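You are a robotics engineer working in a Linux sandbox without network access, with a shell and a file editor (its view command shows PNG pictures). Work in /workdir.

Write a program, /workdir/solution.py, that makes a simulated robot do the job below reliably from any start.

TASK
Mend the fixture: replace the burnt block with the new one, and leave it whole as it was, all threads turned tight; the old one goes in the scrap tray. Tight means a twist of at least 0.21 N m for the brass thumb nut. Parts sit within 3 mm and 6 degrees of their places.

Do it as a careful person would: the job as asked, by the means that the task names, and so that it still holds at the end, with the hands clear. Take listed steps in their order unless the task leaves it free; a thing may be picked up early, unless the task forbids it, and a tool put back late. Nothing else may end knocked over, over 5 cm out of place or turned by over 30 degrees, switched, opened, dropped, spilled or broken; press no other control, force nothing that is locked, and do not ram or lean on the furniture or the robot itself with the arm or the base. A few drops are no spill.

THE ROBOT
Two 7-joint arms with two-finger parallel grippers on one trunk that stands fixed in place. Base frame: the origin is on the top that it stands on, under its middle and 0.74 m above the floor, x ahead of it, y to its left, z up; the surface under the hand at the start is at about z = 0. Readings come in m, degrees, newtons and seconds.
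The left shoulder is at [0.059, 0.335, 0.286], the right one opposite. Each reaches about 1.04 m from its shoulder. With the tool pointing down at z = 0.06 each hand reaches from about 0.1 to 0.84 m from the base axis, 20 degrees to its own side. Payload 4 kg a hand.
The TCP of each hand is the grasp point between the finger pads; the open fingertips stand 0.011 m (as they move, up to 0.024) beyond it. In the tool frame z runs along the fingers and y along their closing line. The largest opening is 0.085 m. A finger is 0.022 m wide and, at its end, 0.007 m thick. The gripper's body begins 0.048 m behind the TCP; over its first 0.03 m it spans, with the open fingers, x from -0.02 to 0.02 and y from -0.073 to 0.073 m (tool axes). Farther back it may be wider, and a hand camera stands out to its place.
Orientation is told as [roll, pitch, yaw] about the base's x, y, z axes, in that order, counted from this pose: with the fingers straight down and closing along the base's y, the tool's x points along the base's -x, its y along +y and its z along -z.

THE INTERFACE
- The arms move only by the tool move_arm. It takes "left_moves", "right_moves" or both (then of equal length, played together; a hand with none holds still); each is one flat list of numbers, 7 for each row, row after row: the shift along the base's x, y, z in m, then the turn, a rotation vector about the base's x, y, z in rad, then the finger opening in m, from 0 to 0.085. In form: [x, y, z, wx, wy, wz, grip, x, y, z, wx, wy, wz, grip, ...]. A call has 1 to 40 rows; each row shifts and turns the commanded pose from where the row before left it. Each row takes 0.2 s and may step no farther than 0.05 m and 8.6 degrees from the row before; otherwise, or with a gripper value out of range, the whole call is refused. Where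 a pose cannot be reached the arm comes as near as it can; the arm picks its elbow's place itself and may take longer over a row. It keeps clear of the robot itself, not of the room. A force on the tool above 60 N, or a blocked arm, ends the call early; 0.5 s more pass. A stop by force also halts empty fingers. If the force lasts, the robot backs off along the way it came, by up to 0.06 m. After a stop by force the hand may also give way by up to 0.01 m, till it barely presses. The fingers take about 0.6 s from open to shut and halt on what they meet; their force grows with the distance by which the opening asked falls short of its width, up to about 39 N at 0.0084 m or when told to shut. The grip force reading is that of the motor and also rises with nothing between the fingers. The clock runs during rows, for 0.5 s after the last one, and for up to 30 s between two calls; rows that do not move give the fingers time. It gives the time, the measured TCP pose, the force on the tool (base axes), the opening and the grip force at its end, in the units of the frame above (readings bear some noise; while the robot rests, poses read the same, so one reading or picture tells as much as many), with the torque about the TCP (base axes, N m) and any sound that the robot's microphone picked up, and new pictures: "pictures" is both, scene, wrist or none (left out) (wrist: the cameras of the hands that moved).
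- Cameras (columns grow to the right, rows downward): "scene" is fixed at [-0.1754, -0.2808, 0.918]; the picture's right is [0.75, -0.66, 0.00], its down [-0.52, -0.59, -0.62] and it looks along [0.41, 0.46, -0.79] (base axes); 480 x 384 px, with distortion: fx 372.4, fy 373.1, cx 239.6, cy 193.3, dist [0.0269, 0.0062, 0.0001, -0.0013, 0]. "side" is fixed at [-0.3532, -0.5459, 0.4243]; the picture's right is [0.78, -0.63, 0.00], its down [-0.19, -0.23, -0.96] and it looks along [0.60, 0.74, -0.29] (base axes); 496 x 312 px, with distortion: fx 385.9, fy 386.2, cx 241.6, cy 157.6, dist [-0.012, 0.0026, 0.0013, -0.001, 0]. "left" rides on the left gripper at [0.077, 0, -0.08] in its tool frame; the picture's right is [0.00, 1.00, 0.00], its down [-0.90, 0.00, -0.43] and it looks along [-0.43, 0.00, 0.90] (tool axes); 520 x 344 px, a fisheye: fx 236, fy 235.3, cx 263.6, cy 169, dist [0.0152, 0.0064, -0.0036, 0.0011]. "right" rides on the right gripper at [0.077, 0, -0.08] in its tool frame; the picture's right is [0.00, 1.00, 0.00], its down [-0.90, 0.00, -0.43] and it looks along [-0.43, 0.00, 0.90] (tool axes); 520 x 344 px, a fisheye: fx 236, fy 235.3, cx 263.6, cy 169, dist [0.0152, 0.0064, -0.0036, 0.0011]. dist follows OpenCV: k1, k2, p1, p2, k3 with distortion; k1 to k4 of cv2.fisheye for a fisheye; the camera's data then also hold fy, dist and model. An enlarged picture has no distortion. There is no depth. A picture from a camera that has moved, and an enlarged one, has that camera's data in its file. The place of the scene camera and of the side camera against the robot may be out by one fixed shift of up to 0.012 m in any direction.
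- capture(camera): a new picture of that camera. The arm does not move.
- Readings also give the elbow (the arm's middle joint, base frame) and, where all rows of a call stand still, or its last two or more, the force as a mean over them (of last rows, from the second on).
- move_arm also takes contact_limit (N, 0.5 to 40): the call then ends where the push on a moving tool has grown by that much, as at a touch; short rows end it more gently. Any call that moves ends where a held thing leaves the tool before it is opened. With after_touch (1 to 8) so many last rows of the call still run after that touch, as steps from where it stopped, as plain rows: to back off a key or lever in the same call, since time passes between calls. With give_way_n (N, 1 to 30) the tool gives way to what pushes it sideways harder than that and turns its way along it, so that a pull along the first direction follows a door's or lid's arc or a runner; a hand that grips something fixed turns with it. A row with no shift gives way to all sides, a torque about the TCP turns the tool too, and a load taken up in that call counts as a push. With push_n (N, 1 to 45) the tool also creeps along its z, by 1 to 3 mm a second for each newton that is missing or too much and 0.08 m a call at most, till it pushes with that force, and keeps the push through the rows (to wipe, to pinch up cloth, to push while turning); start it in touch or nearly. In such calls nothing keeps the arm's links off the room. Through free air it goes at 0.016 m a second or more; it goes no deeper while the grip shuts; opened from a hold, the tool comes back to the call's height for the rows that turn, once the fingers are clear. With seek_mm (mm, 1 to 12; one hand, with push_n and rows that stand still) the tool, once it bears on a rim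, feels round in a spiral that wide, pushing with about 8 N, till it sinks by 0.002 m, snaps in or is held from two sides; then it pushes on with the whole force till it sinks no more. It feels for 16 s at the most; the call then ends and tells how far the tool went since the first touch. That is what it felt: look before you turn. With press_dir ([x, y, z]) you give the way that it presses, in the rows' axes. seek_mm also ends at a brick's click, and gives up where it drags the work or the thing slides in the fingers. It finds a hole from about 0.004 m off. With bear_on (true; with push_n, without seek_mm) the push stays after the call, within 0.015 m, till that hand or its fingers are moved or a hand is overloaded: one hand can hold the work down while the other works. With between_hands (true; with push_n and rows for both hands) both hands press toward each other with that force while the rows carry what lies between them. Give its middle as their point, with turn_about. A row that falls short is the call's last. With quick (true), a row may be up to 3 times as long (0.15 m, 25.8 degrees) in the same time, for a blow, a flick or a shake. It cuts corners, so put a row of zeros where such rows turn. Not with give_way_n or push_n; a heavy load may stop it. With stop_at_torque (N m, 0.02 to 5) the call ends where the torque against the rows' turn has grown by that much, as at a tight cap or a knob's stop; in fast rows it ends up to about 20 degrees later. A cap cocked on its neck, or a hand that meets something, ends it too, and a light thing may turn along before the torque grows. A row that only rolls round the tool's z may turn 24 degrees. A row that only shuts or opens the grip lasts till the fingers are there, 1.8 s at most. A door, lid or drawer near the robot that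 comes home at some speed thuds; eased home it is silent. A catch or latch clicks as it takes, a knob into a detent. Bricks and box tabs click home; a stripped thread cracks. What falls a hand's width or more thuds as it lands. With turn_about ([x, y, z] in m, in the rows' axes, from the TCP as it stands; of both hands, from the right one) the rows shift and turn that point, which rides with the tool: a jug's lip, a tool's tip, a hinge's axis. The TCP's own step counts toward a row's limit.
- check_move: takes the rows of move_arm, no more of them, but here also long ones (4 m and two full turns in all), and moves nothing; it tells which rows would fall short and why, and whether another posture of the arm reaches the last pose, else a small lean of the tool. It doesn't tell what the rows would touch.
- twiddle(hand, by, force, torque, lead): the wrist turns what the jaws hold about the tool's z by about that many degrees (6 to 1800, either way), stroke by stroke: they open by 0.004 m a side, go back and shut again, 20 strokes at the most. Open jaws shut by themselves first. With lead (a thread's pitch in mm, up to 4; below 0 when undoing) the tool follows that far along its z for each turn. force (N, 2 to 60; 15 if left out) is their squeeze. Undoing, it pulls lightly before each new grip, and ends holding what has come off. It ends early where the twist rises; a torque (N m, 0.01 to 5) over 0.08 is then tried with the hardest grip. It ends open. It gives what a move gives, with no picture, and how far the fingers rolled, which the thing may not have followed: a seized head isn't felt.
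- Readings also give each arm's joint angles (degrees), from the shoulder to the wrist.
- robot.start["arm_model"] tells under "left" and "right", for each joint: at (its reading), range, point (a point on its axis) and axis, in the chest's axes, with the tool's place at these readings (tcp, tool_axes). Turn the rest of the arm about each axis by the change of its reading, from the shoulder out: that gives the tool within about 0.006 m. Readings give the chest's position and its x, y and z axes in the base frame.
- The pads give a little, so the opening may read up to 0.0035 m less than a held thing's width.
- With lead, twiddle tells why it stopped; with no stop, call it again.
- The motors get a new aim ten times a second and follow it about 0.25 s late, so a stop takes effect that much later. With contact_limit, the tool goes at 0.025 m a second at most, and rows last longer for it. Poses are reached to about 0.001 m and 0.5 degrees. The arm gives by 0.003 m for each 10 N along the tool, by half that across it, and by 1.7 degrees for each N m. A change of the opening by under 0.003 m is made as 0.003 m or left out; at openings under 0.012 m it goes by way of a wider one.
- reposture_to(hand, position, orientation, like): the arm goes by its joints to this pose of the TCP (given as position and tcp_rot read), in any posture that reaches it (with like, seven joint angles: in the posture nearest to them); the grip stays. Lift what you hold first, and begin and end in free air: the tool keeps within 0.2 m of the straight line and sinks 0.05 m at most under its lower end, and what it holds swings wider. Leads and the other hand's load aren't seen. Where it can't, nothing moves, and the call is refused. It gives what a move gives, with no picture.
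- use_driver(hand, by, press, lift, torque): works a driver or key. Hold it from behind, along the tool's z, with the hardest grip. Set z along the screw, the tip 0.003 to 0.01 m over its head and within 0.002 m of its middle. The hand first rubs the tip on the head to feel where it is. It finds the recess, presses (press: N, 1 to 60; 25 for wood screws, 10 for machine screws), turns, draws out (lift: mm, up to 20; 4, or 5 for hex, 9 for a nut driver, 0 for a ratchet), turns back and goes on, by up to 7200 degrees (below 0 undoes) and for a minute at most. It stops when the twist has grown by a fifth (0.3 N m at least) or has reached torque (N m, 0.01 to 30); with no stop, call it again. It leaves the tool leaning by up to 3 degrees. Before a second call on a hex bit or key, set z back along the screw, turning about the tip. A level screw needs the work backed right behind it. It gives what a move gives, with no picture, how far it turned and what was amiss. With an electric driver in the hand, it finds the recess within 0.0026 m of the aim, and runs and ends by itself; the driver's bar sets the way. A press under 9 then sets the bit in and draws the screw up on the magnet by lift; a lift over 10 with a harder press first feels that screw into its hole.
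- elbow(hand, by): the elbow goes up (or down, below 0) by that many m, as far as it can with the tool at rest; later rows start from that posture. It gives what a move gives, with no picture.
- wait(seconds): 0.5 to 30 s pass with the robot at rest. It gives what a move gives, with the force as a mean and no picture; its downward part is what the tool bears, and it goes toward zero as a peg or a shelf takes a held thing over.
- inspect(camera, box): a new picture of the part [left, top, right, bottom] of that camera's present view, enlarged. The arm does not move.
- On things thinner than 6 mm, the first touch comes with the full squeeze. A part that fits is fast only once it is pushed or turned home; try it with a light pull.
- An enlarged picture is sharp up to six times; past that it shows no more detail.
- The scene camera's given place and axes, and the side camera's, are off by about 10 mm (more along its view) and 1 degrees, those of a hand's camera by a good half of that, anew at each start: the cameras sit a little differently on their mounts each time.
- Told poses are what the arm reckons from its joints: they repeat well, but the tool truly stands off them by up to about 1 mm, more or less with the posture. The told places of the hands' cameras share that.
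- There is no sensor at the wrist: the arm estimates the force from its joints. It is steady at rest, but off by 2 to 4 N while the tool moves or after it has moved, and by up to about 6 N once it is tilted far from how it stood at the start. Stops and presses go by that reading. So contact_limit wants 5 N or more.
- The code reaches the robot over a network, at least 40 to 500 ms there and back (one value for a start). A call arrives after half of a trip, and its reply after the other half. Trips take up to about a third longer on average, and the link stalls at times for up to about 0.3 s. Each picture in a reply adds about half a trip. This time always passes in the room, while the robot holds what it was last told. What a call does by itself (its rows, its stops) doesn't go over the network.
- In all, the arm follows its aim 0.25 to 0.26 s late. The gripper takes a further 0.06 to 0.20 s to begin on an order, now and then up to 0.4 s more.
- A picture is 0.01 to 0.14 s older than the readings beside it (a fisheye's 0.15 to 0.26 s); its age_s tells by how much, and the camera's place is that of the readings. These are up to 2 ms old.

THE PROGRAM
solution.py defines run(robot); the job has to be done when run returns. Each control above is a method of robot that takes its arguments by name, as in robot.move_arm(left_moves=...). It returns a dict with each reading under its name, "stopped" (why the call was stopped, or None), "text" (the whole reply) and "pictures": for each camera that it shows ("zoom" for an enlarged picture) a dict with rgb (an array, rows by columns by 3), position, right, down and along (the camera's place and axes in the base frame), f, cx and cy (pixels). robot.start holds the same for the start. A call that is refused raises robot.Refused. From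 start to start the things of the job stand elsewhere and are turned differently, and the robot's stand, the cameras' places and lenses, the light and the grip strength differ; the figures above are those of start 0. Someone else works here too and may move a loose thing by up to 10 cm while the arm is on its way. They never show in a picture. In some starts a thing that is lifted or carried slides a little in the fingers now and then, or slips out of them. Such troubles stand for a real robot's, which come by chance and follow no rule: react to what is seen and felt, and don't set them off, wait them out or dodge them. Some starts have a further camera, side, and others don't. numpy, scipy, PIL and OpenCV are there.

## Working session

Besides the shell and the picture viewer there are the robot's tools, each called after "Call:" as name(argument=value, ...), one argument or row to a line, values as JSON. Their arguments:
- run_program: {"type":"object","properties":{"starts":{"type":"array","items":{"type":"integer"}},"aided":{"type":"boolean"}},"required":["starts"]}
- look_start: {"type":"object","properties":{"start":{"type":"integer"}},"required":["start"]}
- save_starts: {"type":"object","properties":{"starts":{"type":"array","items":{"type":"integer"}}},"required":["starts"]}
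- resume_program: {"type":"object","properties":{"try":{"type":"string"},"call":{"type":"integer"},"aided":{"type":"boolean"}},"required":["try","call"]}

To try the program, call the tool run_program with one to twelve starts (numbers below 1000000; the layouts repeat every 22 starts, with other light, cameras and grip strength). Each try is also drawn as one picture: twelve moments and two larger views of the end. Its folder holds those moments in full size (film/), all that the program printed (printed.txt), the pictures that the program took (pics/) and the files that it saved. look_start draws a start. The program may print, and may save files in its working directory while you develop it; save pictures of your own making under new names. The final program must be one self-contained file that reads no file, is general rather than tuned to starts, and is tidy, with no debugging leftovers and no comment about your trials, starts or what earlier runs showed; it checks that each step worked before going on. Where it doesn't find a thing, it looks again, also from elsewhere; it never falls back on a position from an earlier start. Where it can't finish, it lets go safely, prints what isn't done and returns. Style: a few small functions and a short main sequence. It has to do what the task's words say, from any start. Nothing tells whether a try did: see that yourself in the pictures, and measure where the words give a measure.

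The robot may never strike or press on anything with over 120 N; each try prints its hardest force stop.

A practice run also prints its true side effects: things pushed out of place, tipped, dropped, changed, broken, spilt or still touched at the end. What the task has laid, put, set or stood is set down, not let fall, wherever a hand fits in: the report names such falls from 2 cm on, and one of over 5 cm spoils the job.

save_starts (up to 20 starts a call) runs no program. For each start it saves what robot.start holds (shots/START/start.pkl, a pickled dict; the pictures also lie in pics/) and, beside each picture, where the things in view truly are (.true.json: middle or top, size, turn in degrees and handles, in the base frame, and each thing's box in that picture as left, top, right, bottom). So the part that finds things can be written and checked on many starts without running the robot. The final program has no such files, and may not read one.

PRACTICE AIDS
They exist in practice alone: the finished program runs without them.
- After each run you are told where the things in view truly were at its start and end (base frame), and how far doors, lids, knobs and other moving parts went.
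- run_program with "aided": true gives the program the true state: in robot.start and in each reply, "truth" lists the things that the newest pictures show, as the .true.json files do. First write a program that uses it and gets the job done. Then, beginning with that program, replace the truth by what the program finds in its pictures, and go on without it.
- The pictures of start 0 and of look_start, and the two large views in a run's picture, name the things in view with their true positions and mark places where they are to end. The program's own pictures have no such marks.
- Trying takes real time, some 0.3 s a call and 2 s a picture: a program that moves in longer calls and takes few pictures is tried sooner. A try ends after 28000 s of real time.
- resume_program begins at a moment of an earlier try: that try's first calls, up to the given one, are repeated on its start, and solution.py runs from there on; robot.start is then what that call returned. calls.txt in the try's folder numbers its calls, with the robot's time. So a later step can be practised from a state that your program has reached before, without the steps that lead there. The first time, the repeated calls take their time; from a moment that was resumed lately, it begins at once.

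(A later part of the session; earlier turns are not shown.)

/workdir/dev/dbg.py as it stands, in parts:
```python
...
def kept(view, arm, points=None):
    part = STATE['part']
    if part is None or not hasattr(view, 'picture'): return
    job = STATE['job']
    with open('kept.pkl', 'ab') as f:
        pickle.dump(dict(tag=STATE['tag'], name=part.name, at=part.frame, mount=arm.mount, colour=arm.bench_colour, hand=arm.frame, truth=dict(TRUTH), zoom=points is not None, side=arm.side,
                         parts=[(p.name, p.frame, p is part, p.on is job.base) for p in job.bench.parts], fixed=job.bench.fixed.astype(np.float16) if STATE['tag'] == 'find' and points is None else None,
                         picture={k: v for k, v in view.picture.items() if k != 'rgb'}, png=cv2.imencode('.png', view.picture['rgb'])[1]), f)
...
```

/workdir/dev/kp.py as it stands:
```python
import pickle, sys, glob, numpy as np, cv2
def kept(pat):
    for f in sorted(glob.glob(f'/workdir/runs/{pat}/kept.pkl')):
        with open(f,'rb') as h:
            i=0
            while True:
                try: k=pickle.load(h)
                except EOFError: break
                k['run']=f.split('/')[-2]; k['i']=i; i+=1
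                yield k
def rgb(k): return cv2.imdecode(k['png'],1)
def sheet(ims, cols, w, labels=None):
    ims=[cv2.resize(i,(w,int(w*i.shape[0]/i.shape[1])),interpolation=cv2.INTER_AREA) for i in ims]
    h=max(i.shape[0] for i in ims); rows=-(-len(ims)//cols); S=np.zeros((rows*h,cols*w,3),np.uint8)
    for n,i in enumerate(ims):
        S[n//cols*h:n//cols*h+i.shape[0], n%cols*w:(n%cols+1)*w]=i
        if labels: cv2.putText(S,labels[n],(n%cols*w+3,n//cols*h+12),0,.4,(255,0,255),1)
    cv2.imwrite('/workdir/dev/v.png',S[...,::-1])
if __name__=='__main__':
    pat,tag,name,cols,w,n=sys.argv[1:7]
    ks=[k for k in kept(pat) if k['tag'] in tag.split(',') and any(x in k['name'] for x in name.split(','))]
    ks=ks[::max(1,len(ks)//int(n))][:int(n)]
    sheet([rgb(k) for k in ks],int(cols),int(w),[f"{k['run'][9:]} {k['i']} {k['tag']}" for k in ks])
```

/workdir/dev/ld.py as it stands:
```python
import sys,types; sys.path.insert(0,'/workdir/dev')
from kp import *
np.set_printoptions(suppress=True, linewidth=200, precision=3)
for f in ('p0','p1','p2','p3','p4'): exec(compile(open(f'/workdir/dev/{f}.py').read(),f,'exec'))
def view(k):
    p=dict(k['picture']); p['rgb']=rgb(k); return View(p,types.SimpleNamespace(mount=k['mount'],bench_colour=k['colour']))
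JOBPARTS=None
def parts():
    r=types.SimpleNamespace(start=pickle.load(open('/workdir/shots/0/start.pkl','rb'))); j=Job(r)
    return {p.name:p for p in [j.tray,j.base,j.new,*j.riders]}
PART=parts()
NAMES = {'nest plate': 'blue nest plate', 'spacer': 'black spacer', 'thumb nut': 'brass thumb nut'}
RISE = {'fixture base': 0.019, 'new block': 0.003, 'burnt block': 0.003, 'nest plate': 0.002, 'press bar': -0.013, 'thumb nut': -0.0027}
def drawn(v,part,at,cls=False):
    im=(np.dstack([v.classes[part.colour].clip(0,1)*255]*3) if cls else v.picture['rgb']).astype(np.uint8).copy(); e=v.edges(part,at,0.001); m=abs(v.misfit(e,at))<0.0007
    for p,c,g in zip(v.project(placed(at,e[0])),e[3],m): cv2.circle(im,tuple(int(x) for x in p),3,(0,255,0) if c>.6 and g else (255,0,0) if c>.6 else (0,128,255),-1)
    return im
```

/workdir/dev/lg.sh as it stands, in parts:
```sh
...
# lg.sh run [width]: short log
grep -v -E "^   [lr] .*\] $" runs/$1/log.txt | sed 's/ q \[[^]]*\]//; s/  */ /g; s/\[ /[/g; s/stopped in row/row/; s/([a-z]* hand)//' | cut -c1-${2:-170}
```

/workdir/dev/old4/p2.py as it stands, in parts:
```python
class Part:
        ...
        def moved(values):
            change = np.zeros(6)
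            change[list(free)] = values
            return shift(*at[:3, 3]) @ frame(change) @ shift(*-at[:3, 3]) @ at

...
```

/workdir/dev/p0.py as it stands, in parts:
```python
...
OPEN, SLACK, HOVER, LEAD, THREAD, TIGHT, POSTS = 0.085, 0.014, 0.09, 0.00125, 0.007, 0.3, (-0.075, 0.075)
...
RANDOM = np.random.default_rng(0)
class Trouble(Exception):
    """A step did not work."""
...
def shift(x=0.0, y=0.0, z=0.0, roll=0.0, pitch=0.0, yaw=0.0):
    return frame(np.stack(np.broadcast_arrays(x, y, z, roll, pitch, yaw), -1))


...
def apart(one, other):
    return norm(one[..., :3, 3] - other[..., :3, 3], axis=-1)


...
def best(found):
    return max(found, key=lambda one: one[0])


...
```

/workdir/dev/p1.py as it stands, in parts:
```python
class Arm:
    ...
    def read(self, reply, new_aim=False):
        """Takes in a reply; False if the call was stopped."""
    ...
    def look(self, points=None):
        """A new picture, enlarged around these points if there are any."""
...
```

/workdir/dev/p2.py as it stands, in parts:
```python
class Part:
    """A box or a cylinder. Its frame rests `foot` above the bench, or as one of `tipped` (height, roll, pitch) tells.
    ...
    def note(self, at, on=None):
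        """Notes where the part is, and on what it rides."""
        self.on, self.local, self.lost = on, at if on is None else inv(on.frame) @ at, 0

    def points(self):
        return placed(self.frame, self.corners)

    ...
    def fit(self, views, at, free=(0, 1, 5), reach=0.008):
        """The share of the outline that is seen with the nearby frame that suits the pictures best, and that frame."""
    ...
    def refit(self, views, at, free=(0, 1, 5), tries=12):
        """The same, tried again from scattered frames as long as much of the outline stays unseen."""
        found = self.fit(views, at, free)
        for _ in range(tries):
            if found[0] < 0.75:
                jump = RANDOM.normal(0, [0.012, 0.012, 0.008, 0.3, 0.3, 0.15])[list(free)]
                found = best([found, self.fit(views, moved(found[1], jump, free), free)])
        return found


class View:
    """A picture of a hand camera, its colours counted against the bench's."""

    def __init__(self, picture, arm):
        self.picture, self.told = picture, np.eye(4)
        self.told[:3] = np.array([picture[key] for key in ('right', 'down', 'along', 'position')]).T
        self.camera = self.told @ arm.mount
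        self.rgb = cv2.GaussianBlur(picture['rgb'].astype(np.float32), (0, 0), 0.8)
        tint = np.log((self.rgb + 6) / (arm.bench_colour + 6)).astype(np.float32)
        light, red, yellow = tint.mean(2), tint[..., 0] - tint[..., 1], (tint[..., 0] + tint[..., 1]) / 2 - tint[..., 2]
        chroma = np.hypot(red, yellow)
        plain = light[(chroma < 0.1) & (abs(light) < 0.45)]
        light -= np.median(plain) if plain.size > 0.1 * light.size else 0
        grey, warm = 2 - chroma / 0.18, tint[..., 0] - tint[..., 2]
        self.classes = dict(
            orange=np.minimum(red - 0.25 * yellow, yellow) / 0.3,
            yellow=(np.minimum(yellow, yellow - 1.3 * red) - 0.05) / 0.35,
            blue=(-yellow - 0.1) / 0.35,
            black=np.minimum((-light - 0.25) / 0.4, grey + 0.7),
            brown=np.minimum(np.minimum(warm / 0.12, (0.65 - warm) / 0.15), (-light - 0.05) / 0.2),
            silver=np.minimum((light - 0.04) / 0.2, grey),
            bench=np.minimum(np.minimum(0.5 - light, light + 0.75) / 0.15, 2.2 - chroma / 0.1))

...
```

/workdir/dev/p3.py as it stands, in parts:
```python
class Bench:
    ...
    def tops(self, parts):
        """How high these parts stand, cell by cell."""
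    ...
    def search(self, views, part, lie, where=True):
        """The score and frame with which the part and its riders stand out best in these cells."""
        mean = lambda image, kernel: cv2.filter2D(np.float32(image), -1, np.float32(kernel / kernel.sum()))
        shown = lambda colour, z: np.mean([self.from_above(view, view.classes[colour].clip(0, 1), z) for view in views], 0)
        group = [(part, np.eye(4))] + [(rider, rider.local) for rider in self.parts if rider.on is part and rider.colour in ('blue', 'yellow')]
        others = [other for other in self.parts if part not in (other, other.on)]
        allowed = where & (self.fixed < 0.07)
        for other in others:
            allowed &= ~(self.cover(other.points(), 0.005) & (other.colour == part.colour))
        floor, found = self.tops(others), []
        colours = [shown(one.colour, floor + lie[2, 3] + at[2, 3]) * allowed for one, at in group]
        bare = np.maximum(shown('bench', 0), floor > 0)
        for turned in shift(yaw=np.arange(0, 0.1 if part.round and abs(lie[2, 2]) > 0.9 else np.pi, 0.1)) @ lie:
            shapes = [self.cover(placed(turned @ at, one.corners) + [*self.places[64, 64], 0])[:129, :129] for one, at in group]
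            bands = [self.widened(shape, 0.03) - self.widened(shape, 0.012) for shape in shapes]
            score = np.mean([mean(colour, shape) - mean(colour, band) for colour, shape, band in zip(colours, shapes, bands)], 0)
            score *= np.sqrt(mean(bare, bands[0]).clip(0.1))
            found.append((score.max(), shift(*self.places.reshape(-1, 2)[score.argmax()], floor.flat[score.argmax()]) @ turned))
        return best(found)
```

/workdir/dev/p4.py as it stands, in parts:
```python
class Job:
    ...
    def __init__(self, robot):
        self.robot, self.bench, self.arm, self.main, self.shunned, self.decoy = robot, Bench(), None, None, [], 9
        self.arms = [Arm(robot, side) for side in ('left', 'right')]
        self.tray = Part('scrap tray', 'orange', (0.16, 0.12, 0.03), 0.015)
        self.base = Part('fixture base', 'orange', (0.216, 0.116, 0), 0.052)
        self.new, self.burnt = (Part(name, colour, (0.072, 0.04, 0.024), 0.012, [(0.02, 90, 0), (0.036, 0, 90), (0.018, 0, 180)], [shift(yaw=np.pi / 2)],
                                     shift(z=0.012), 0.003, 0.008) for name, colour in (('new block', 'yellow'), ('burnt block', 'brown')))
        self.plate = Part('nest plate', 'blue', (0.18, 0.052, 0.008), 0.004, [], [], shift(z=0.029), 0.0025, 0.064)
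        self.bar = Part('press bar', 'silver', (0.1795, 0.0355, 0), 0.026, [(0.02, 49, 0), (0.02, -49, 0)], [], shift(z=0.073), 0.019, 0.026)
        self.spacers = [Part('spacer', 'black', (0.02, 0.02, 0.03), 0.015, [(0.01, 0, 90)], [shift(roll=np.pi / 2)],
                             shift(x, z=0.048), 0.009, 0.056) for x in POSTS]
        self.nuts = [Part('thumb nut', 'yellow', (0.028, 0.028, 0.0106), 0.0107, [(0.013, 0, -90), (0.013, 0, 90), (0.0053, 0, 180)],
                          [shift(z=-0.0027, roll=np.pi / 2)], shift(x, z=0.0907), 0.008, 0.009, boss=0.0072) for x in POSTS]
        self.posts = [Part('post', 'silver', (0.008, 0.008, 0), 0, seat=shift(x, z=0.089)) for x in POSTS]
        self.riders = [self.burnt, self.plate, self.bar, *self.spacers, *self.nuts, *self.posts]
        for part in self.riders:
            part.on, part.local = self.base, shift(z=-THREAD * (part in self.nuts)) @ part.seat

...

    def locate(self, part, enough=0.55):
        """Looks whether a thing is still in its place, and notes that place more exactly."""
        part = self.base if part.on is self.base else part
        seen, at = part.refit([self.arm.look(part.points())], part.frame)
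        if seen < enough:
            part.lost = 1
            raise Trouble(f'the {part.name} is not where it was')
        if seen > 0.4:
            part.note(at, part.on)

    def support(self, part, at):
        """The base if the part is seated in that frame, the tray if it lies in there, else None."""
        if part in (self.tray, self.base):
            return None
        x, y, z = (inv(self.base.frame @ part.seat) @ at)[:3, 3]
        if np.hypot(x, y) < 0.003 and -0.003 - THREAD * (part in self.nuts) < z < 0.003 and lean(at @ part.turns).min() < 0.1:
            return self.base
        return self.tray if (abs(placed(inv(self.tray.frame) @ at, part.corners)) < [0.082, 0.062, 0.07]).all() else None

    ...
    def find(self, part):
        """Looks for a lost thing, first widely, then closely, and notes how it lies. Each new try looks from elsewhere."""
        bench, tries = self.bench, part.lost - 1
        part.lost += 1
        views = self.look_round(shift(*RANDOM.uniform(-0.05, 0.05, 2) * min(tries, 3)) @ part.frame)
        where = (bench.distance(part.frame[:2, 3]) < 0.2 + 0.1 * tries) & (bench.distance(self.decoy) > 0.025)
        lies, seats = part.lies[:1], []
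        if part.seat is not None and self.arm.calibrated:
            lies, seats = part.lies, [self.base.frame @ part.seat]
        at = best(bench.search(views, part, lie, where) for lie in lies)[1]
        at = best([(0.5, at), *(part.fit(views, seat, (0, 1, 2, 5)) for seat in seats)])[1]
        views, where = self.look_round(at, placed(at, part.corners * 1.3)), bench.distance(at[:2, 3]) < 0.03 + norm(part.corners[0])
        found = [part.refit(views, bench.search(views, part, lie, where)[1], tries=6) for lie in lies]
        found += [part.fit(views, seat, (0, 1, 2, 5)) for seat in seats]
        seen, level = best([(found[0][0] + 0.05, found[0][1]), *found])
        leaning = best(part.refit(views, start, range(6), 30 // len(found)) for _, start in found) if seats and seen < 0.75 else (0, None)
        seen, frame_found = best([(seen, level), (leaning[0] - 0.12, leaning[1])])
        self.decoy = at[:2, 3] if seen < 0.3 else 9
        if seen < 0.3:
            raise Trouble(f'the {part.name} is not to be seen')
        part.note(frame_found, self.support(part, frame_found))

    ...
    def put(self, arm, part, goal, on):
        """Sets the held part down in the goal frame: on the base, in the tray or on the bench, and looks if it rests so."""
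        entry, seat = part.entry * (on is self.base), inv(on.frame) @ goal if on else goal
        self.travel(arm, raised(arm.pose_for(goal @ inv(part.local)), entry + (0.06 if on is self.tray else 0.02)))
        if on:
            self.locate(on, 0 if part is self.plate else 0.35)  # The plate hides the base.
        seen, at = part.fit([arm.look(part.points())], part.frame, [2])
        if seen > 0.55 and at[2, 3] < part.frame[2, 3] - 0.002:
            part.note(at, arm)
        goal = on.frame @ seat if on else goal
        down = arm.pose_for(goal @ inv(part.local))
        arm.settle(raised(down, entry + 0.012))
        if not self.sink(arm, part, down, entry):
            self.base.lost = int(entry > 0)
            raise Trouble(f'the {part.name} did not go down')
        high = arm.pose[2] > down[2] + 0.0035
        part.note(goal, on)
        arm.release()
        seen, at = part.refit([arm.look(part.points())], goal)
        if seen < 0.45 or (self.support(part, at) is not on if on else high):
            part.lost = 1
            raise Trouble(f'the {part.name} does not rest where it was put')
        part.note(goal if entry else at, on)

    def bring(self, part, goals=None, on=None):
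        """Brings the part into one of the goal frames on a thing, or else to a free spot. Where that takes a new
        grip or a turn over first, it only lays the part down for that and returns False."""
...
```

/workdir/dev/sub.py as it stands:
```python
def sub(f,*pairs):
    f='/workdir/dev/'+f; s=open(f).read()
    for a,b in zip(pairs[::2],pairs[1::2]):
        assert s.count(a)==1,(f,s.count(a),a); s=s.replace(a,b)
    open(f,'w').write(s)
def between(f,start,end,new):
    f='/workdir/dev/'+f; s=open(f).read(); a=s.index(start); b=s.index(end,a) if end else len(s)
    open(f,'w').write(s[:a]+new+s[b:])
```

View /workdir/dev/v.png

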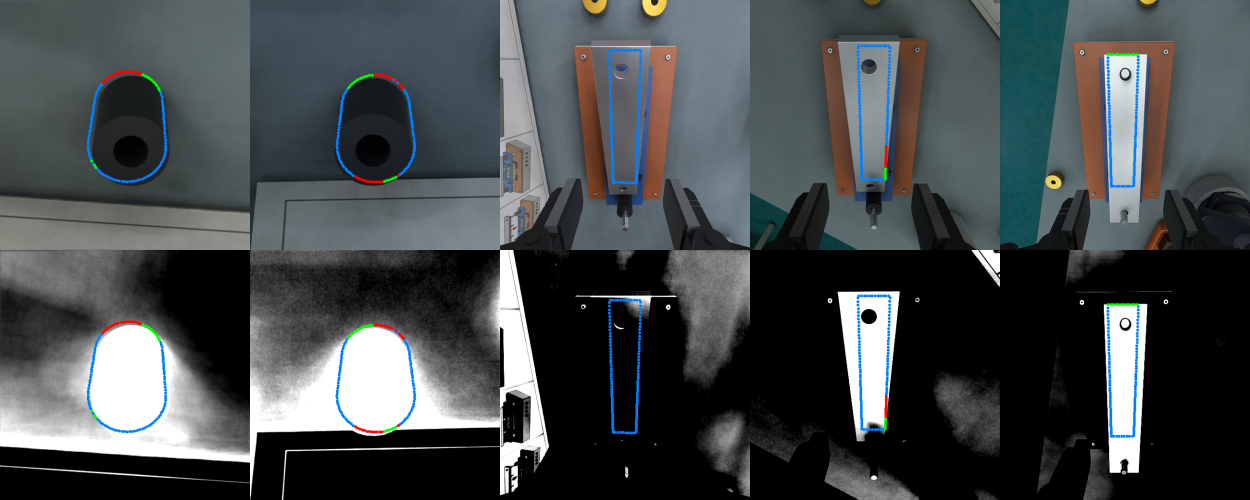

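```bash
cd /workdir; for s in 29 40; do grep -B13 -m1 "TROUBLE the press bar" runs/025_start$s/log.txt | sed 's/ q \[[^]]*\]//; s/  */ /g; s/\[ /[/g; s/stopped in row/row/' | cut -c1-210 | tail -12; grep -E "^FOUND|^TROUBLE" runs/025_start$s/log.txt | tail -6| sed 's/  */ /g' | cut -c1-130; done; grep -B7 -m1 "TROUBLE the press bar" runs/025_start32/log.txt | sed 's/ q \[[^]]*\]//; s/  */ /g; s/\[ /[/g; s/stopped in row/row/' | cut -c1-250
```

```text
 l 800 1230.4 [254.8 30. 167. ] [-0.1 0. 90.6] F [1. 1.9 -0.8] T -0.14 o 35.6 28.3 
 l 801 1231.5 [255.8 29.3 167.6] [-0.1 0. 90.6] F [0.4 1.3 -0.9] T -0.13 o 35.6 28.9 
 l 802 1232.7 [255.8 29.3 167.7] [-0.1 0. 90.6] F [0.4 1.2 -1. ] T -0.11 o 35.6 28.7 
 l 803 1234.7 [255.4 30.1 155.8] [-0.1 0. 90.6] F [-0.1 2.1 0.4] T -0.19 o 35.6 28.5 row 7 (left hand): CONTACT
 l 804 1241.2 [253.9 26.6 145.7] [0.2 6.7 90.3] F [-1.8 2.9 0.3] T -0.05 o 35.6 28.6 !seek row 1 (left hand): it sank and bears again, or is held from two sides the left tool went since the first touch: [-0.001
 l 805 1242.6 [254.3 25.6 145.7] [-0.2 5.1 90.2] F [-1.3 2.4 -0.1] T -0.1 o 35.6 28.6 row 3 (left hand): CONTACT
 l 806 1253.0 [256.1 22.1 134.1] [0.7 13.1 92.2] F [0.4 2.2 0.3] T -0.08 o 35.6 28.8 !seek row 1 (left hand): it sank and bears again, or is held from two sides the left tool went since the first touch: [0.0018
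 l 807 1254.3 [257.6 22.4 132.5] [0. 0.5 90.8] F [0.5 5.3 8. ] T -0.06 o 35.9 28.5 
 l 808 1256.0 [257.7 22.2 132.9] [0. 0.5 90.9] F [0. 1.3 0.6] T -0.06 o 49.9 0.1 
 l 809 1257.5 [256.4 22. 219.3] [0. 0. 90.7] F [-0.8 1.4 1. ] T -0.09 o 49.9 0.0 
refit put 1 press bar [253 30 112] lean 0 e [4.5 -7.7 5. ] yaw 0.3 tilt 23 by [-1.8 0.2 0. ] seen 0.14
TROUBLE the press bar does not rest where it was put | fixture base [255 30 71] lean 0 e [-1.3 15.4 0. ] yaw 0.4 tilt 0
TROUBLE the press bar does not rest where it was put | fixture base [255 30 71] lean 0 e [-1.3 15.4 0. ] yaw 0.4 tilt 0
FOUND press bar [417 40 11] lean 49 e [-159.5 -18.3 105.5] yaw 2.2 tilt 23
TROUBLE there is no way to move the press bar | press bar [417 40 11] lean 49 e [-159.5 -18.3 105.5] yaw 2.2 tilt 23
FOUND press bar [418 85 11] lean 49 e [-160.2 -63.2 105.5] yaw 2.2 tilt 23
TROUBLE there is no way to move the press bar | press bar [418 85 11] lean 49 e [-160.2 -63.2 105.5] yaw 2.2 tilt 23
FOUND press bar [258 20 116] lean 24 e [0. 2.5 0.6] yaw 0.2 tilt 23
 l 1041 1686.8 [160.1 596.2 166.9] [0.1 0. -140.5] F [-1. 0.4 -0.4] T -0.16 o 36.1 34.6 
 l 1042 1687.9 [160.5 597.3 168.1] [0. 0. -140.5] F [-0.5 0.3 -1.1] T 0.02 o 36.1 35.2 
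 l 1043 1689.1 [160.3 597.1 167.4] [0. 0. -140.5] F [-0.7 0.5 -1. ] T -0.13 o 36.1 34.8 
 l 1044 1691.2 [160.2 597.8 155.5] [0. 0.1 -140.6] F [0.7 2. -1.2] T 0.06 o 35.7 34.4 row 7 (left hand): CONTACT
 l 1045 1702.1 [163.7 601.3 150.6] [-0.1 1.6 -140.4] F [-0.9 0.6 -1.9] T -0.11 o 35.7 34.5 !seek row 1 (left hand): it sank and bears again, or is held from two sides the left tool went since the first touch: [
 l 1046 1703.9 [163.5 602.5 144.7] [0. 1.4 -140.6] F [-0.5 1.7 -0.5] T -0.29 o 35.7 34.3 row 6 (left hand): CONTACT
 l 1047 1718.8 [163.3 603. 131.7] [0.9 6.2 -139.3] F [-0.5 0.8 0.1] T -0.01 o 35.7 34.4 !seek row 1 (left hand): it sank and bears again, or is held from two sides the left tool went since the first touch: [-0.
 l 1048 1720.2 [162.8 604.5 131.4] [-0.2 0.7 -140.7] F [-3.3 1. 3.7] T -0.09 o 35.7 34.0 
 l 1049 1722.0 [162.9 604.4 131.2] [-0.2 0.8 -140.7] F [-0.8 1.4 -0.5] T -0.19 o 50.2 0.1 
 l 1050 1723.5 [162.9 602.9 219.3] [0.1 -0.1 -140.6] F [-0.3 0.5 -0.9] T -0.11 o 50.2 0.1 
refit put 1 press bar [158 601 112] lean 0 e [8.3 5.5 5. ] yaw 2.9 tilt 23 by [-2.4 3.7 0. ] seen 0.41
TROUBLE the press bar does not rest where it was put | fixture base [160 597 71] lean 0 e [-9.1 -8.8 0. ] yaw 0.7 tilt 0
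TROUBLE the scrap tray is not where it was | scrap tray [182 122 15] lean 0 e [ 2.5 17.5 0. ] yaw -1.7 tilt 0
FOUND scrap tray [186 140 15] lean 0 e [-1. -0.2 0. ] yaw 0.2 tilt 0
TROUBLE the press bar does not rest where it was put | fixture base [160 597 71] lean 0 e [-9.1 -8.8 0. ] yaw 0.7 tilt 0
FOUND press bar [165 607 117] lean 23 e [ 0.8 -0.6 0.1] yaw -0.2 tilt 23
 l 747 1086.5 [203.6 -92. 167.2] [0. -0.1 107. ] F [-0.5 2.4 -1.9] T 0.24 o 35.5 33.7 
 l 748 1088.5 [203.8 -91.8 155.1] [0.1 -0.1 107. ] F [-0.1 1.8 -1.2] T 0.25 o 35.5 34.0 row 7 (left hand): CONTACT
 l 749 1105.6 [205.1 -92.6 153.9] [-0.1 0.1 106.8] F [-0.6 2.7 6. ] T -0.06 o 35.5 34.4 !seek the left tool went since the first touch: [0.0013, -0.0006, -0.0012]
 l 750 1106.8 [205. -92.3 153.9] [-0.1 0. 106.9] F [-1.1 2. -2.6] T 0.14 o 35.5 34.5 row 3 (left hand): CONTACT
 l 751 1123.8 [206.6 -91.8 152.6] [0. 0. 106.2] F [-2.2 2.8 6.3] T 0.18 o 35.5 34.3 !seek the left tool went since the first touch: [0.0017, 0.0008, -0.0011]
 l 752 1125.0 [206.6 -91.5 152.6] [-0.1 -0.1 106.3] F [-2.2 2.1 -2.2] T 0.13 o 35.5 34.4 row 3 (left hand): CONTACT
 l 753 1141.9 [208. -91.5 151.2] [-0.1 0. 106. ] F [-1.2 3.1 6.3] T 0.3 o 35.5 34.1 !seek the left tool went since the first touch: [0.0013, 0.0007, -0.0015]
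TROUBLE the press bar did not go down | fixture base [204 -92 71] lean 0 e [-1.3 7. 0. ] yaw 0.3 tilt 0
```

```bash
cd /workdir; grep -A40 -m1 "TROUBLE the new block did not go down" runs/025_start25/log.txt | grep -v "^   [lr]" | sed 's/  */ /g; s/\[ /[/g' | cut -c1-130 | head -22; grep -E "^FOUND" runs/025_start25/log.txt | tail -3 | cut -c1-100; grep -h "^refit locate 1 fixture" runs/025_*/log.txt | sed 's/  */ /g; s/\[ /[/g' | python3 -c "
import sys,re
n=0
for l in sys.stdin:
    m=re.search(r'e \[(\S+) (\S+).*by \[(\S+) (\S+).*seen (\S+)',l); n+=1
    e=[float(x) for x in m.groups()]
    if abs(e[0])+abs(e[1])>2.5: print(e)
print(n)"; cat > /tmp/t.py <<'EOF'
exec(open('dev/ld.py').read())
ims=[]; base=PART['fixture base']
for run,i in (('025_start29',50),('025_start40',69)):
    k=list(kept(run))[i]; v=view(k); a=base.fit([v],k['at']); b=base.refit([v],k['at'],tries=30); print(k['tag'],k['name'],a[0].round(2),b[0].round(2),apart(a[1],k['at']).round(4),apart(b[1],k['at']).round(4)); ims+=[drawn(v,base,a[1]),drawn(v,base,b[1])]
k=[k for k in kept('025_start25') if k['tag']=='find' and k['zoom'] and k['name']=='new block'][0]; ims.append(drawn(view(k),PART['new block'],shift(.186,.593,.064,yaw=np.radians(-98))))
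sheet(ims,5,250)
EOF
python3 /tmp/t.py
```

```text
TROUBLE the new block did not go down | fixture base [186 591 71] lean 0 e [-0.3 0.8 0. ] yaw 0.2 tilt 0
== bring new block 1328.6
== find fixture base 1328.6
search fixture base [185 592 95] lean 0 e [1. -0.5 -24. ] yaw 1.8 tilt 0 0.57
search fixture base [182 592 95] lean 0 e [3.5 -0.5 -24. ] yaw 1.8 tilt 0 0.6
refit find 3 fixture base [185 597 95] lean 0 e [0.6 -4.7 -24. ] yaw 0.2 tilt 0 by [2.9 4.2 0. ] seen 0.37
FOUND fixture base [185 597 95] lean 0 e [0.6 -4.7 -24. ] yaw 0.2 tilt 0
== find new block 1358.2
search new block [185 592 91] lean 0 e [1. 0.5 -24. ] yaw 1.8 tilt 0 0.83
search new block [185 594 96] lean 90 e [0.5 -1.5 -29. ] yaw 1.8 tilt 0 0.88
search new block [180 598 112] lean 90 e [6.5 -4.6 -45. ] yaw 82.0 tilt 0 0.83
search new block [185 595 91] lean 180 e [1. -2. -24.] yaw 1.8 tilt 0 0.77
fit find 3 new block [186 592 69] lean 0 e [-0. 1.4 -1.6] yaw -0.1 tilt 0 by [0.6 -5.2 -22.4] seen 0.75
search new block [185 592 91] lean 0 e [1. 0.5 -24. ] yaw 1.8 tilt 0 0.8
refit find 3 new block [188 593 91] lean 0 e [-1.7 -0. -24. ] yaw 1.5 tilt 0 by [2.7 0.5 0. ] seen 0.16
search new block [188 592 96] lean 90 e [-2. 1. -29.] yaw 1.8 tilt 0 0.86
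refit find 3 new block [198 591 96] lean 90 e [-11.8 2.4 -29. ] yaw -0.0 tilt 0 by [9.9 -1.5 0. ] seen 0.16
search new block [180 593 112] lean 90 e [6.5 0.4 -45. ] yaw 82.0 tilt 0 0.81
refit find 3 new block [191 577 112] lean 90 e [-5. 16.4 -45. ] yaw 82.0 tilt 0 by [11.4 -16.3 0. ] seen 0.2
search new block [185 592 91] lean 180 e [1. 0.5 -24. ] yaw 1.8 tilt 0 0.74
refit find 3 new block [186 582 91] lean 180 e [0.1 11. -24. ] yaw 0.1 tilt 0 by [0.9 -10.5 0. ] seen 0.14
fit find 3 new block [186 592 68] lean 0 e [0. 1.3 -1.2] yaw -0.3 tilt 0 by [0.6 -5.1 -22.8] seen 0.89
FOUND new block [186 591  67] lean 0 e [-0.2  1.6 -0.1] yaw -0.3 tilt 0
FOUND new block [186 592  68] lean 0 e [-0.   1.5 -0.8] yaw -0.2 tilt 0
FOUND new block [186 592  68] lean 0 e [-0.1  1.4 -0.7] yaw -0.2 tilt 0
[221.0, 249.0, 0.1, -0.0, 0.83]
[221.0, 250.0, 0.0, 0.5, 0.8]
[221.0, 249.0, 0.1, -0.7, 0.9]
[221.0, 250.0, -0.3, 0.8, 0.91]
[221.0, 250.0, 0.5, -0.4, 0.9]
[221.0, 249.0, -0.1, -0.5, 0.92]
[221.0, 249.0, -0.2, 0.1, 0.91]
[221.0, 249.0, -0.1, -0.2, 0.71]
[221.0, 250.0, 0.3, 0.6, 0.55]
[221.0, 249.0, 0.3, -0.4, 0.64]
[221.0, 250.0, -0.8, 0.7, 0.7]
[221.0, 249.0, 0.3, -0.9, 0.59]
[221.0, 249.0, 0.3, 0.0, 0.52]
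[221.0, 250.0, -0.6, 0.8, 0.72]
[221.0, 249.0, 0.3, -0.7, 0.8]
[221.0, 250.0, -0.2, 1.2, 0.82]
[212.0, -44.0, 0.1, -0.3, 0.89]
[212.0, -44.0, -0.6, 0.5, 0.89]
[212.0, -44.0, 0.7, -0.1, 0.9]
[213.0, -44.0, 0.3, 0.4, 0.8]
[186.0, 591.0, -0.4, -0.6, 0.69]
[187.0, 591.0, 0.4, 0.5, 0.79]
[186.0, 591.0, -0.7, -0.3, 0.92]
[186.0, 592.0, 0.3, 0.7, 0.61]
[186.0, 591.0, -0.3, -0.5, 0.9]
[186.0, 591.0, -0.0, -0.0, 0.92]
[186.0, 591.0, 0.2, 0.1, 0.92]
[186.0, 591.0, 0.3, -0.2, 0.71]
[201.0, 577.0, 0.5, -0.1, 0.8]
[200.0, 578.0, -0.8, 0.5, 0.8]
[200.0, 578.0, -0.0, -0.0, 0.89]
[200.0, 578.0, 0.4, 0.0, 0.79]
[200.0, 577.0, 0.0, -0.4, 0.86]
[200.0, 578.0, -0.1, 0.3, 0.92]
[201.0, 577.0, 0.7, -0.1, 0.92]
[200.0, 578.0, -0.9, 0.3, 0.95]
[200.0, 577.0, -0.5, -0.9, 0.65]
[200.0, 577.0, 0.5, 0.6, 0.73]
[200.0, 578.0, -0.1, 0.8, 0.49]
[200.0, 577.0, 0.4, -0.8, 0.88]
[201.0, 578.0, 0.2, 0.2, 0.86]
[200.0, 578.0, -0.2, 0.3, 0.6]
[200.0, 578.0, -0.8, -0.3, 0.66]
[200.0, 578.0, 0.7, 0.3, 0.59]
[201.0, 578.0, 0.3, -0.4, 0.85]
[201.0, 578.0, 0.0, 0.7, 0.83]
[243.0, 40.0, -0.3, -0.5, 0.76]
[244.0, 41.0, 0.3, 0.6, 0.82]
[243.0, 40.0, -0.4, -0.6, 0.92]
[244.0, 41.0, 0.2, 0.5, 0.9]
[244.0, 41.0, 0.1, -0.1, 0.9]
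[244.0, 40.0, -0.2, -0.6, 0.92]
[243.0, 40.0, -0.1, 0.1, 0.93]
[244.0, 40.0, 0.1, 0.3, 0.69]
[243.0, 40.0, -0.7, -0.1, 0.5]
[243.0, 41.0, 0.6, 0.4, 0.81]
[244.0, 41.0, 0.7, -0.2, 0.88]
[244.0, 40.0, -0.3, -0.1, 0.6]
[244.0, 41.0, 0.2, 0.3, 0.72]
[244.0, 41.0, 0.2, 0.4, 0.73]
[244.0, 40.0, -0.3, -1.2, 0.85]
[244.0, 41.0, -0.0, 0.9, 0.8]
[187.0, 57.0, -0.2, 0.1, 0.72]
[187.0, 57.0, 0.2, -0.4, 0.77]
[187.0, 57.0, -0.0, 0.4, 0.92]
[187.0, 58.0, 0.4, 0.4, 0.86]
[187.0, 58.0, -0.4, -0.1, 0.88]
[187.0, 57.0, 0.1, -0.4, 0.92]
[187.0, 57.0, 0.0, -0.2, 0.86]
[187.0, 57.0, -0.1, 0.5, 0.69]
[187.0, 57.0, -0.3, -0.4, 0.34]
[186.0, 57.0, -0.5, -0.4, 0.84]
[187.0, 57.0, 0.5, 0.3, 0.87]
[187.0, 57.0, 0.2, -0.5, 0.57]
[187.0, 57.0, 0.2, 0.4, 0.64]
[187.0, 58.0, -0.1, 0.8, 0.73]
[187.0, 57.0, -0.5, -1.3, 0.76]
[187.0, 57.0, 0.0, 0.7, 0.84]
[256.0, 45.0, 0.1, -0.3, 0.85]
[254.0, 45.0, -1.6, 0.3, 0.67]
[255.0, 44.0, 0.5, -0.7, 0.93]
[255.0, 45.0, -0.1, 0.4, 0.85]
[255.0, 44.0, 0.1, -1.0, 0.79]
[255.0, 44.0, 0.1, 0.5, 0.92]
[255.0, 44.0, -0.4, -0.0, 0.92]
[255.0, 44.0, 0.1, 0.0, 0.76]
[276.0, 44.0, 21.6, -0.6, 0.2]
[255.0, 44.0, 0.1, -0.6, 0.76]
[255.0, 44.0, 0.1, 0.8, 0.72]
[255.0, 30.0, 0.4, -14.8, 0.61]
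[255.0, 44.0, -0.4, 14.4, 0.55]
[255.0, 43.0, -0.1, -0.5, 0.69]
[254.0, 44.0, -0.3, 0.5, 0.56]
[255.0, 44.0, 0.3, 0.1, 0.8]
[255.0, 44.0, 0.2, -0.3, 0.76]
[201.0, -86.0, 0.1, -0.5, 0.82]
[201.0, -85.0, -0.9, 0.4, 0.71]
[202.0, -85.0, 2.0, 0.5, 0.89]
[202.0, -84.0, -0.4, 1.1, 0.84]
[202.0, -84.0, -0.2, -0.6, 0.87]
[202.0, -85.0, 0.5, -0.2, 0.92]
[202.0, -85.0, -0.3, -0.1, 0.84]
[202.0, -84.0, 0.1, 0.2, 0.77]
[202.0, -84.0, 0.2, 0.3, 0.33]
[203.0, -84.0, 0.6, 0.0, 0.88]
[202.0, -84.0, -0.4, 0.1, 0.83]
[204.0, -92.0, 2.0, -7.6, 0.61]
[204.0, -91.0, 1.8, -6.6, 0.59]
[205.0, -90.0, 2.6, -5.3, 0.58]
[202.0, -85.0, -2.3, 5.2, 0.64]
[202.0, -85.0, 0.0, -0.8, 0.59]
[202.0, -84.0, -0.4, 1.3, 0.68]
[202.0, -85.0, -0.2, -0.9, 0.9]
[202.0, -84.0, -0.2, 1.3, 0.86]
[191.0, -123.0, -0.2, -0.4, 0.84]
[192.0, -126.0, 0.7, -2.6, 0.71]
[193.0, -125.0, 0.6, 0.4, 0.92]
[192.0, -125.0, -0.4, -0.0, 0.7]
[192.0, -126.0, -0.5, -0.7, 0.9]
[193.0, -125.0, 0.8, 0.9, 0.92]
[192.0, -125.0, -0.5, -0.2, 0.81]
[192.0, -125.0, 0.3, 0.1, 0.77]
[191.0, -125.0, -0.9, 0.3, 0.52]
[192.0, -126.0, 1.0, -0.5, 0.86]
[192.0, -125.0, -0.0, 0.4, 0.69]
[193.0, -126.0, 0.2, -0.8, 0.73]
[192.0, -126.0, -0.7, 0.2, 0.81]
[193.0, -125.0, 0.6, 0.7, 0.48]
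[192.0, -126.0, -0.6, -0.6, 0.8]
[192.0, -125.0, 0.5, 0.4, 0.71]
[196.0, 113.0, 0.0, -0.4, 0.75]
[196.0, 113.0, 0.4, 0.1, 0.8]
[195.0, 114.0, -0.9, 0.6, 0.92]
[195.0, 114.0, 0.1, -0.1, 0.79]
[195.0, 114.0, -0.4, 0.3, 0.78]
[252.0, 58.0, -0.7, -0.4, 0.87]
[253.0, 59.0, 1.2, 0.8, 0.85]
[253.0, 59.0, -0.5, 0.0, 0.9]
[253.0, 59.0, 0.2, 0.1, 0.77]
[253.0, 58.0, -0.0, -1.1, 0.87]
[253.0, 58.0, 0.2, 0.3, 0.92]
[253.0, 59.0, -0.3, 0.3, 0.93]
[253.0, 59.0, 0.1, -0.3, 0.73]
[253.0, 59.0, 0.0, 0.2, 0.4]
[253.0, 58.0, 0.1, -0.6, 0.74]
[254.0, 59.0, 0.5, 0.8, 0.88]
[254.0, 55.0, 0.2, -3.7, 0.38]
[253.0, 58.0, -0.6, -0.9, 0.71]
[254.0, 59.0, 0.4, 0.4, 0.76]
[253.0, 58.0, -0.7, -0.2, 0.81]
[253.0, 59.0, 0.3, 0.3, 0.86]
[150.0, 590.0, -0.2, -0.2, 0.84]
[151.0, 589.0, 0.3, -0.3, 0.85]
[150.0, 589.0, -0.2, -0.1, 0.93]
[151.0, 590.0, 0.4, 0.8, 0.63]
[150.0, 589.0, -0.4, -1.0, 0.75]
[150.0, 589.0, -0.0, 0.3, 0.92]
[150.0, 589.0, -0.3, 0.0, 0.93]
[150.0, 589.0, 0.3, -0.2, 0.72]
[137.0, 605.0, -12.9, 15.8, 0.18]
[150.0, 589.0, -0.1, -0.1, 0.72]
[150.0, 590.0, 0.3, 0.7, 0.89]
[160.0, 597.0, 9.6, 7.2, 0.6]
[150.0, 589.0, -9.7, -8.0, 0.54]
[150.0, 589.0, -0.0, -0.1, 0.52]
[150.0, 590.0, 0.1, 1.1, 0.78]
[150.0, 589.0, -0.2, -1.1, 0.75]
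[150.0, 589.0, 0.3, 0.7, 0.89]
168
locate fixture base 0.57 0.62 0.0002 0.0148
locate fixture base 0.59 0.6 0.0007 0.012
```

View /workdir/dev/v.png

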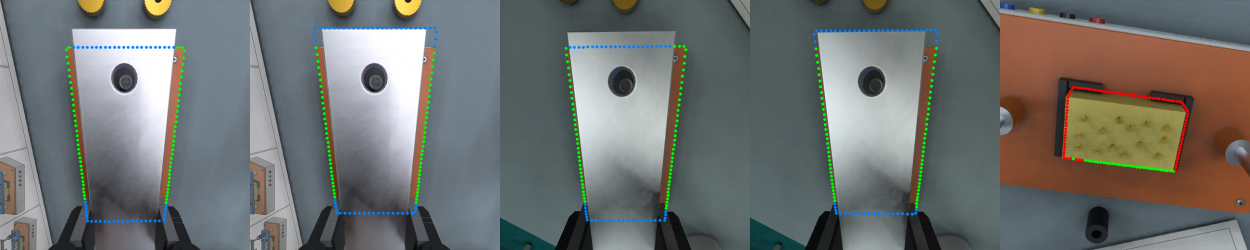

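```bash
cd /workdir; grep -B3 "^FOUND press bar" runs/025_start29/log.txt | grep refit | sed 's/.*seen/seen/' | tr '\n' ' '; grep -B4 -E "TROUBLE the fingers missed the burnt|TROUBLE the nest plate is not" runs/025_start26/log.txt | sed 's/ q \[[^]]*\]//; s/  */ /g; s/\[ /[/g' | cut -c1-170; grep "^FOUND" runs/025_start26/log.txt | cut -c1-100; grep -h -A14 "^== tighten" runs/025_start28/log.txt | grep -c .; grep "twiddle" runs/025_start28/log.txt | sed 's/ q \[[^]]*\]//; s/  */ /g; s/\[ /[/g' | cut -c1-190 | sed -n '5,11p'
```

```text
seen 0.53 seen 0.44 seen 0.24 seen 0.46 seen 0.46 seen 0.31 seen 0.3 seen 0.41 seen 0.4  l 787 1145.8 [211.4 593.1 112.8] [0.2 -14.9 -125.2] F [0.3 -0.8 0. ] T -0.13 o 53.9 0.2 
 l 788 1147.6 [211.7 594. 81.6] [0.2 -15. -125.2] F [1.4 -0.8 0.7] T -0.22 o 53.9 0.0 
 l 789 1148.6 [211.7 594. 81.5] [0.2 -14.9 -125.2] F [1.5 -0.8 0.6] T -0.22 o 53.9 0.0 
 l 790 1149.8 [212.3 593.7 81.8] [-0.1 -15. -125.2] F [3.3 -2. 1.6] T -0.21 o 51.3 47.1 
TROUBLE the fingers missed the burnt block | burnt block [201 578 67] lean 0 e [0. -0.7 -0.4] yaw 0.2 tilt 0
--
refit locate 1 nest plate [64 657 6] lean 0 e [0.8 -0.2 0. ] yaw 0.1 tilt 0 by [-0.8 -0.3 0. ] seen 1.0
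 l 842 1248.5 [64.2 656.8 40.7] [-0.3 -0.1 -120. ] F [0.4 -0.3 -0.6] T -0.03 o 66.1 0.1 
 l 843 1249.4 [64.4 657.1 41. ] [-0.3 0. -120. ] F [0.3 -0.2 -0.8] T -0.02 o 66.1 0.0 
refit locate 1 nest plate [64 704 6] lean 0 e [-64.8 -102.9 0. ] yaw -0.4 tilt 0 by [-0.4 46.6 0. ] seen 0.23
TROUBLE the nest plate is not where it was | nest plate [64 657 6] lean 0 e [-65.2 -56.2 0. ] yaw -2.9 tilt 0
FOUND nest plate [200 577  82] lean 0 e [ 1.  -0.2  1. ] yaw 0.1 tilt 0
FOUND burnt block [200 577  67] lean 0 e [ 1.1 -0.5  0. ] yaw 0.3 tilt 0
FOUND nest plate [ -1 601   6] lean 0 e [ 0.1 -0.4  0. ] yaw -0.2 tilt 0
31
 r 1170 1681.3 [183. -18. 151.4] [0.1 -0.1 59.8] F [1.6 1.7 -0.4] T 0.0 o 38.8 0.2 !twiddle fingers rolled: 120.0 strokes: 2
 r 1172 1699.8 [183.2 -18.7 151.8] [0.1 0. 150.8] F [1.9 3.3 1. ] T 0.06 o 42.0 0.0 !twiddle the twist at the wrist rose to the torque asked for fingers rolled: 87.0 strokes: 3
 r 1174 1714.5 [182.7 -18.4 151.5] [0.1 -0.2 176.8] F [-0.3 1.4 1.1] T 0.05 o 41.6 0.1 !twiddle the twist at the wrist rose to the torque asked for fingers rolled: 31.0 strokes: 2
 r 1176 1726.4 [182.4 -18.3 150. ] [0. -0.1 179. ] F [0.7 0.2 1.7] T -0.14 o 41.2 0.0 !twiddle the twist at the wrist rose to the torque asked for fingers rolled: 1.0 strokes: 2
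 r 1178 1736.1 [183. -18.1 152.2] [0. 0.1 59.7] F [0.5 2. 0.5] T -0.1 o 41.2 0.0 !twiddle fingers rolled: 120.0 strokes: 2
 r 1342 1972.1 [191.4 130.5 153.7] [0. 0. 137.1] F [2. 0.7 1.1] T 0.1 o 38.8 0.0 !twiddle fingers rolled: 120.0 strokes: 2
 r 1344 1984.1 [191.2 130.6 153.4] [0.1 0. 137.2] F [0.7 0.8 -1. ] T 0.03 o 41.6 0.1 !twiddle fingers rolled: 120.0 strokes: 2
```

```bash
cd /workdir/dev; cat > /tmp/e.py <<'EOF'
import sys; sys.path.insert(0,'/workdir/dev')
from sub import *
between('p2.py',"        found = self.fit(views, at, free)\n","class View",'''        found = first = self.fit(views, at, free)
        for _ in range(tries):
            if found[0] < 0.75:
                jump = RANDOM.normal(0, [0.012, 0.012, 0.008, 0.3, 0.3, 0.15])[list(free)]
                found = best([found, self.fit(views, moved(found[1], jump, free), free)])
        return found if found[0] > first[0] + 0.08 else first


''')
sub('p2.py',"        grey, warm = 2 - chroma / 0.18, tint[..., 0] - tint[..., 2]\n",'''        grey, warm = 2 - chroma / 0.18, tint[..., 0] - tint[..., 2]
        patch = np.ones((int(0.06 * picture['f'] / max(self.camera[2, 3], 0.1)) | 1,) * 2)
        dark = np.minimum(-light, cv2.morphologyEx(light, cv2.MORPH_BLACKHAT, patch))  # A wide shadow is not dark.
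''',"black=np.minimum((-light - 0.25) / 0.4, grey + 0.7)","black=np.minimum((dark - 0.25) / 0.4, grey + 0.7)")
sub('p3.py',"        others = [other for other in self.parts if part not in (other, other.on)]\n        allowed = where & (self.fixed < 0.07)",
 "        others = [other for other in self.parts if part not in (other, other.on) and not other.lost]\n        allowed = where & (self.fixed < 0.07) & (self.places[..., 0] < 0.39)",
 "floor, found = self.tops(others), []","floor, found = self.tops(others) * (part.seat is not None), []")
between('p4.py',"    def locate(","    def support",'''    def locate(self, part, enough=0.55, tries=12):
        """Looks whether a thing is still in its place, and notes that place more exactly."""
        part = self.base if part.on is self.base else part
        seen, at = part.refit([self.arm.look(part.points())], part.frame, tries=tries)
        if seen < enough:
            part.lost = 1
            raise Trouble(f'the {part.name} is not where it was')
        if seen > 0.5:
            part.note(at, part.on)

''')
sub('p4.py','''        if on:
            self.locate(on, 0 if part is self.plate else 0.35)  # The plate hides the base.
''','''        if on and part not in (self.plate, self.bar):  # These two hide the base.
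            self.locate(on, 0.35)
''','''        part.note(goal if entry else at, on)
''','''        part.note(goal if entry else at, on)
        if entry:
            self.locate(on, 0.35)
''','''        self.decoy = at[:2, 3] if seen < 0.3 else 9
        if seen < 0.3:
''','''        sure = seen > max(0.6 - 0.08 * tries, 0.3)
        self.decoy = 9 if sure else at[:2, 3]
        if not sure:
''','''        self.posts = [Part('post', 'silver', (0.008, 0.008, 0), 0, seat=shift(x, z=0.089)) for x in POSTS]
        self.riders = [self.burnt, self.plate, self.bar, *self.spacers, *self.nuts, *self.posts]
''','''        posts = [Part('post', None, (0.008, 0.008, 0), 0, seat=shift(x, z=0.089)) for x in POSTS]
        guides = [Part('guide', None, (0.02, 0.052, 0), 0, seat=shift(x, z=0.012)) for x in (-0.032, 0.032)]
        self.riders = [self.burnt, self.plate, self.bar, *self.spacers, *self.nuts, *posts, *guides]
''')
EOF
python3 /tmp/e.py; cd ..; cat > /tmp/t.py <<'EOF'
exec(open('dev/ld.py').read())
import collections; from multiprocessing import Pool
def one(run):
    out=[]; part=PART['spacer']
    for k in kept(run):
        if k['name']=='spacer' and k['zoom'] and k['truth'].get('black spacer') and k['i']%2==0:
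            t=min(k['truth']['black spacer'],key=lambda t:norm(k['at'][:3,3]-t['centre'])); c=np.array(t['centre'])
            if norm(c-k['at'][:3,3])>0.03 or t['tilt']>3: continue
            v=view(k); s,at=part.fit([v],shift(*c)@shift(0.002,-0.002)); out.append((k['tag'],'bench' if c[2]<0.02 else 'post' if abs(c[2]-.1)<.002 else 'held',s,apart(at,shift(*c))*1000,k['run'][9:],k['i']))
    return out
with Pool(2) as p: res=sum(p.map(one,[f'025_start{s}' for s in (22,23,26,27,28,29,32,33,34,36,40)]),[])
for key in sorted({r[:2] for r in res}):
    x=[r for r in res if r[:2]==key]; print(key,len(x),'seen',np.percentile([r[2] for r in x],[0,10,50]).round(2),'err',np.percentile([r[3] for r in x],[50,100]).round(1),[r[4:] for r in x if r[2]<0.6][:6])
EOF
python3 /tmp/t.py
```

```text
('find', 'bench') 25 seen [0.   0.   0.67] err [1.6 2.8] [('23', 30), ('23', 42), ('23', 44), ('23', 56), ('23', 68), ('23', 70)]
('locate', 'bench') 22 seen [0.66 0.71 0.9 ] err [0.9 1.9] []
('locate', 'post') 10 seen [0.49 0.52 0.71] err [1.4 3.5] [('28', 26), ('34', 26)]
('put', 'bench') 10 seen [0.75 0.76 0.9 ] err [0.8 1.9] []
('put', 'held') 11 seen [0.37 0.45 0.47] err [1.4 4.1] [('22', 24), ('23', 24), ('26', 24), ('27', 24), ('28', 24), ('29', 18)]
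```

```bash
cd /workdir; cat > /tmp/t.py <<'EOF'
exec(open('dev/ld.py').read())
ims=[]; part=PART['spacer']
for run,idx in (('025_start23',(25,29,30,31)),('025_start34',(28,32))):
    ks=list(kept(run))
    for i in idx:
        k=ks[i]; v=view(k); c=np.array(min(k['truth']['black spacer'],key=lambda t:t['centre'][2]+norm(k['at'][:3,3]-t['centre']))['centre']); s,at=part.fit([v],shift(*c)); print(k['tag'],k['zoom'],round(s,2),end='; '); ims.append([drawn(v,part,at),drawn(v,part,at,1)])
sheet([i[j] for j in range(2) for i in ims],6,170)
EOF
python3 /tmp/t.py
```

```text
put True 0.98; find True 0.0; find True 0.0; find True 0.0; put True 0.75; find True 0.69; 
```

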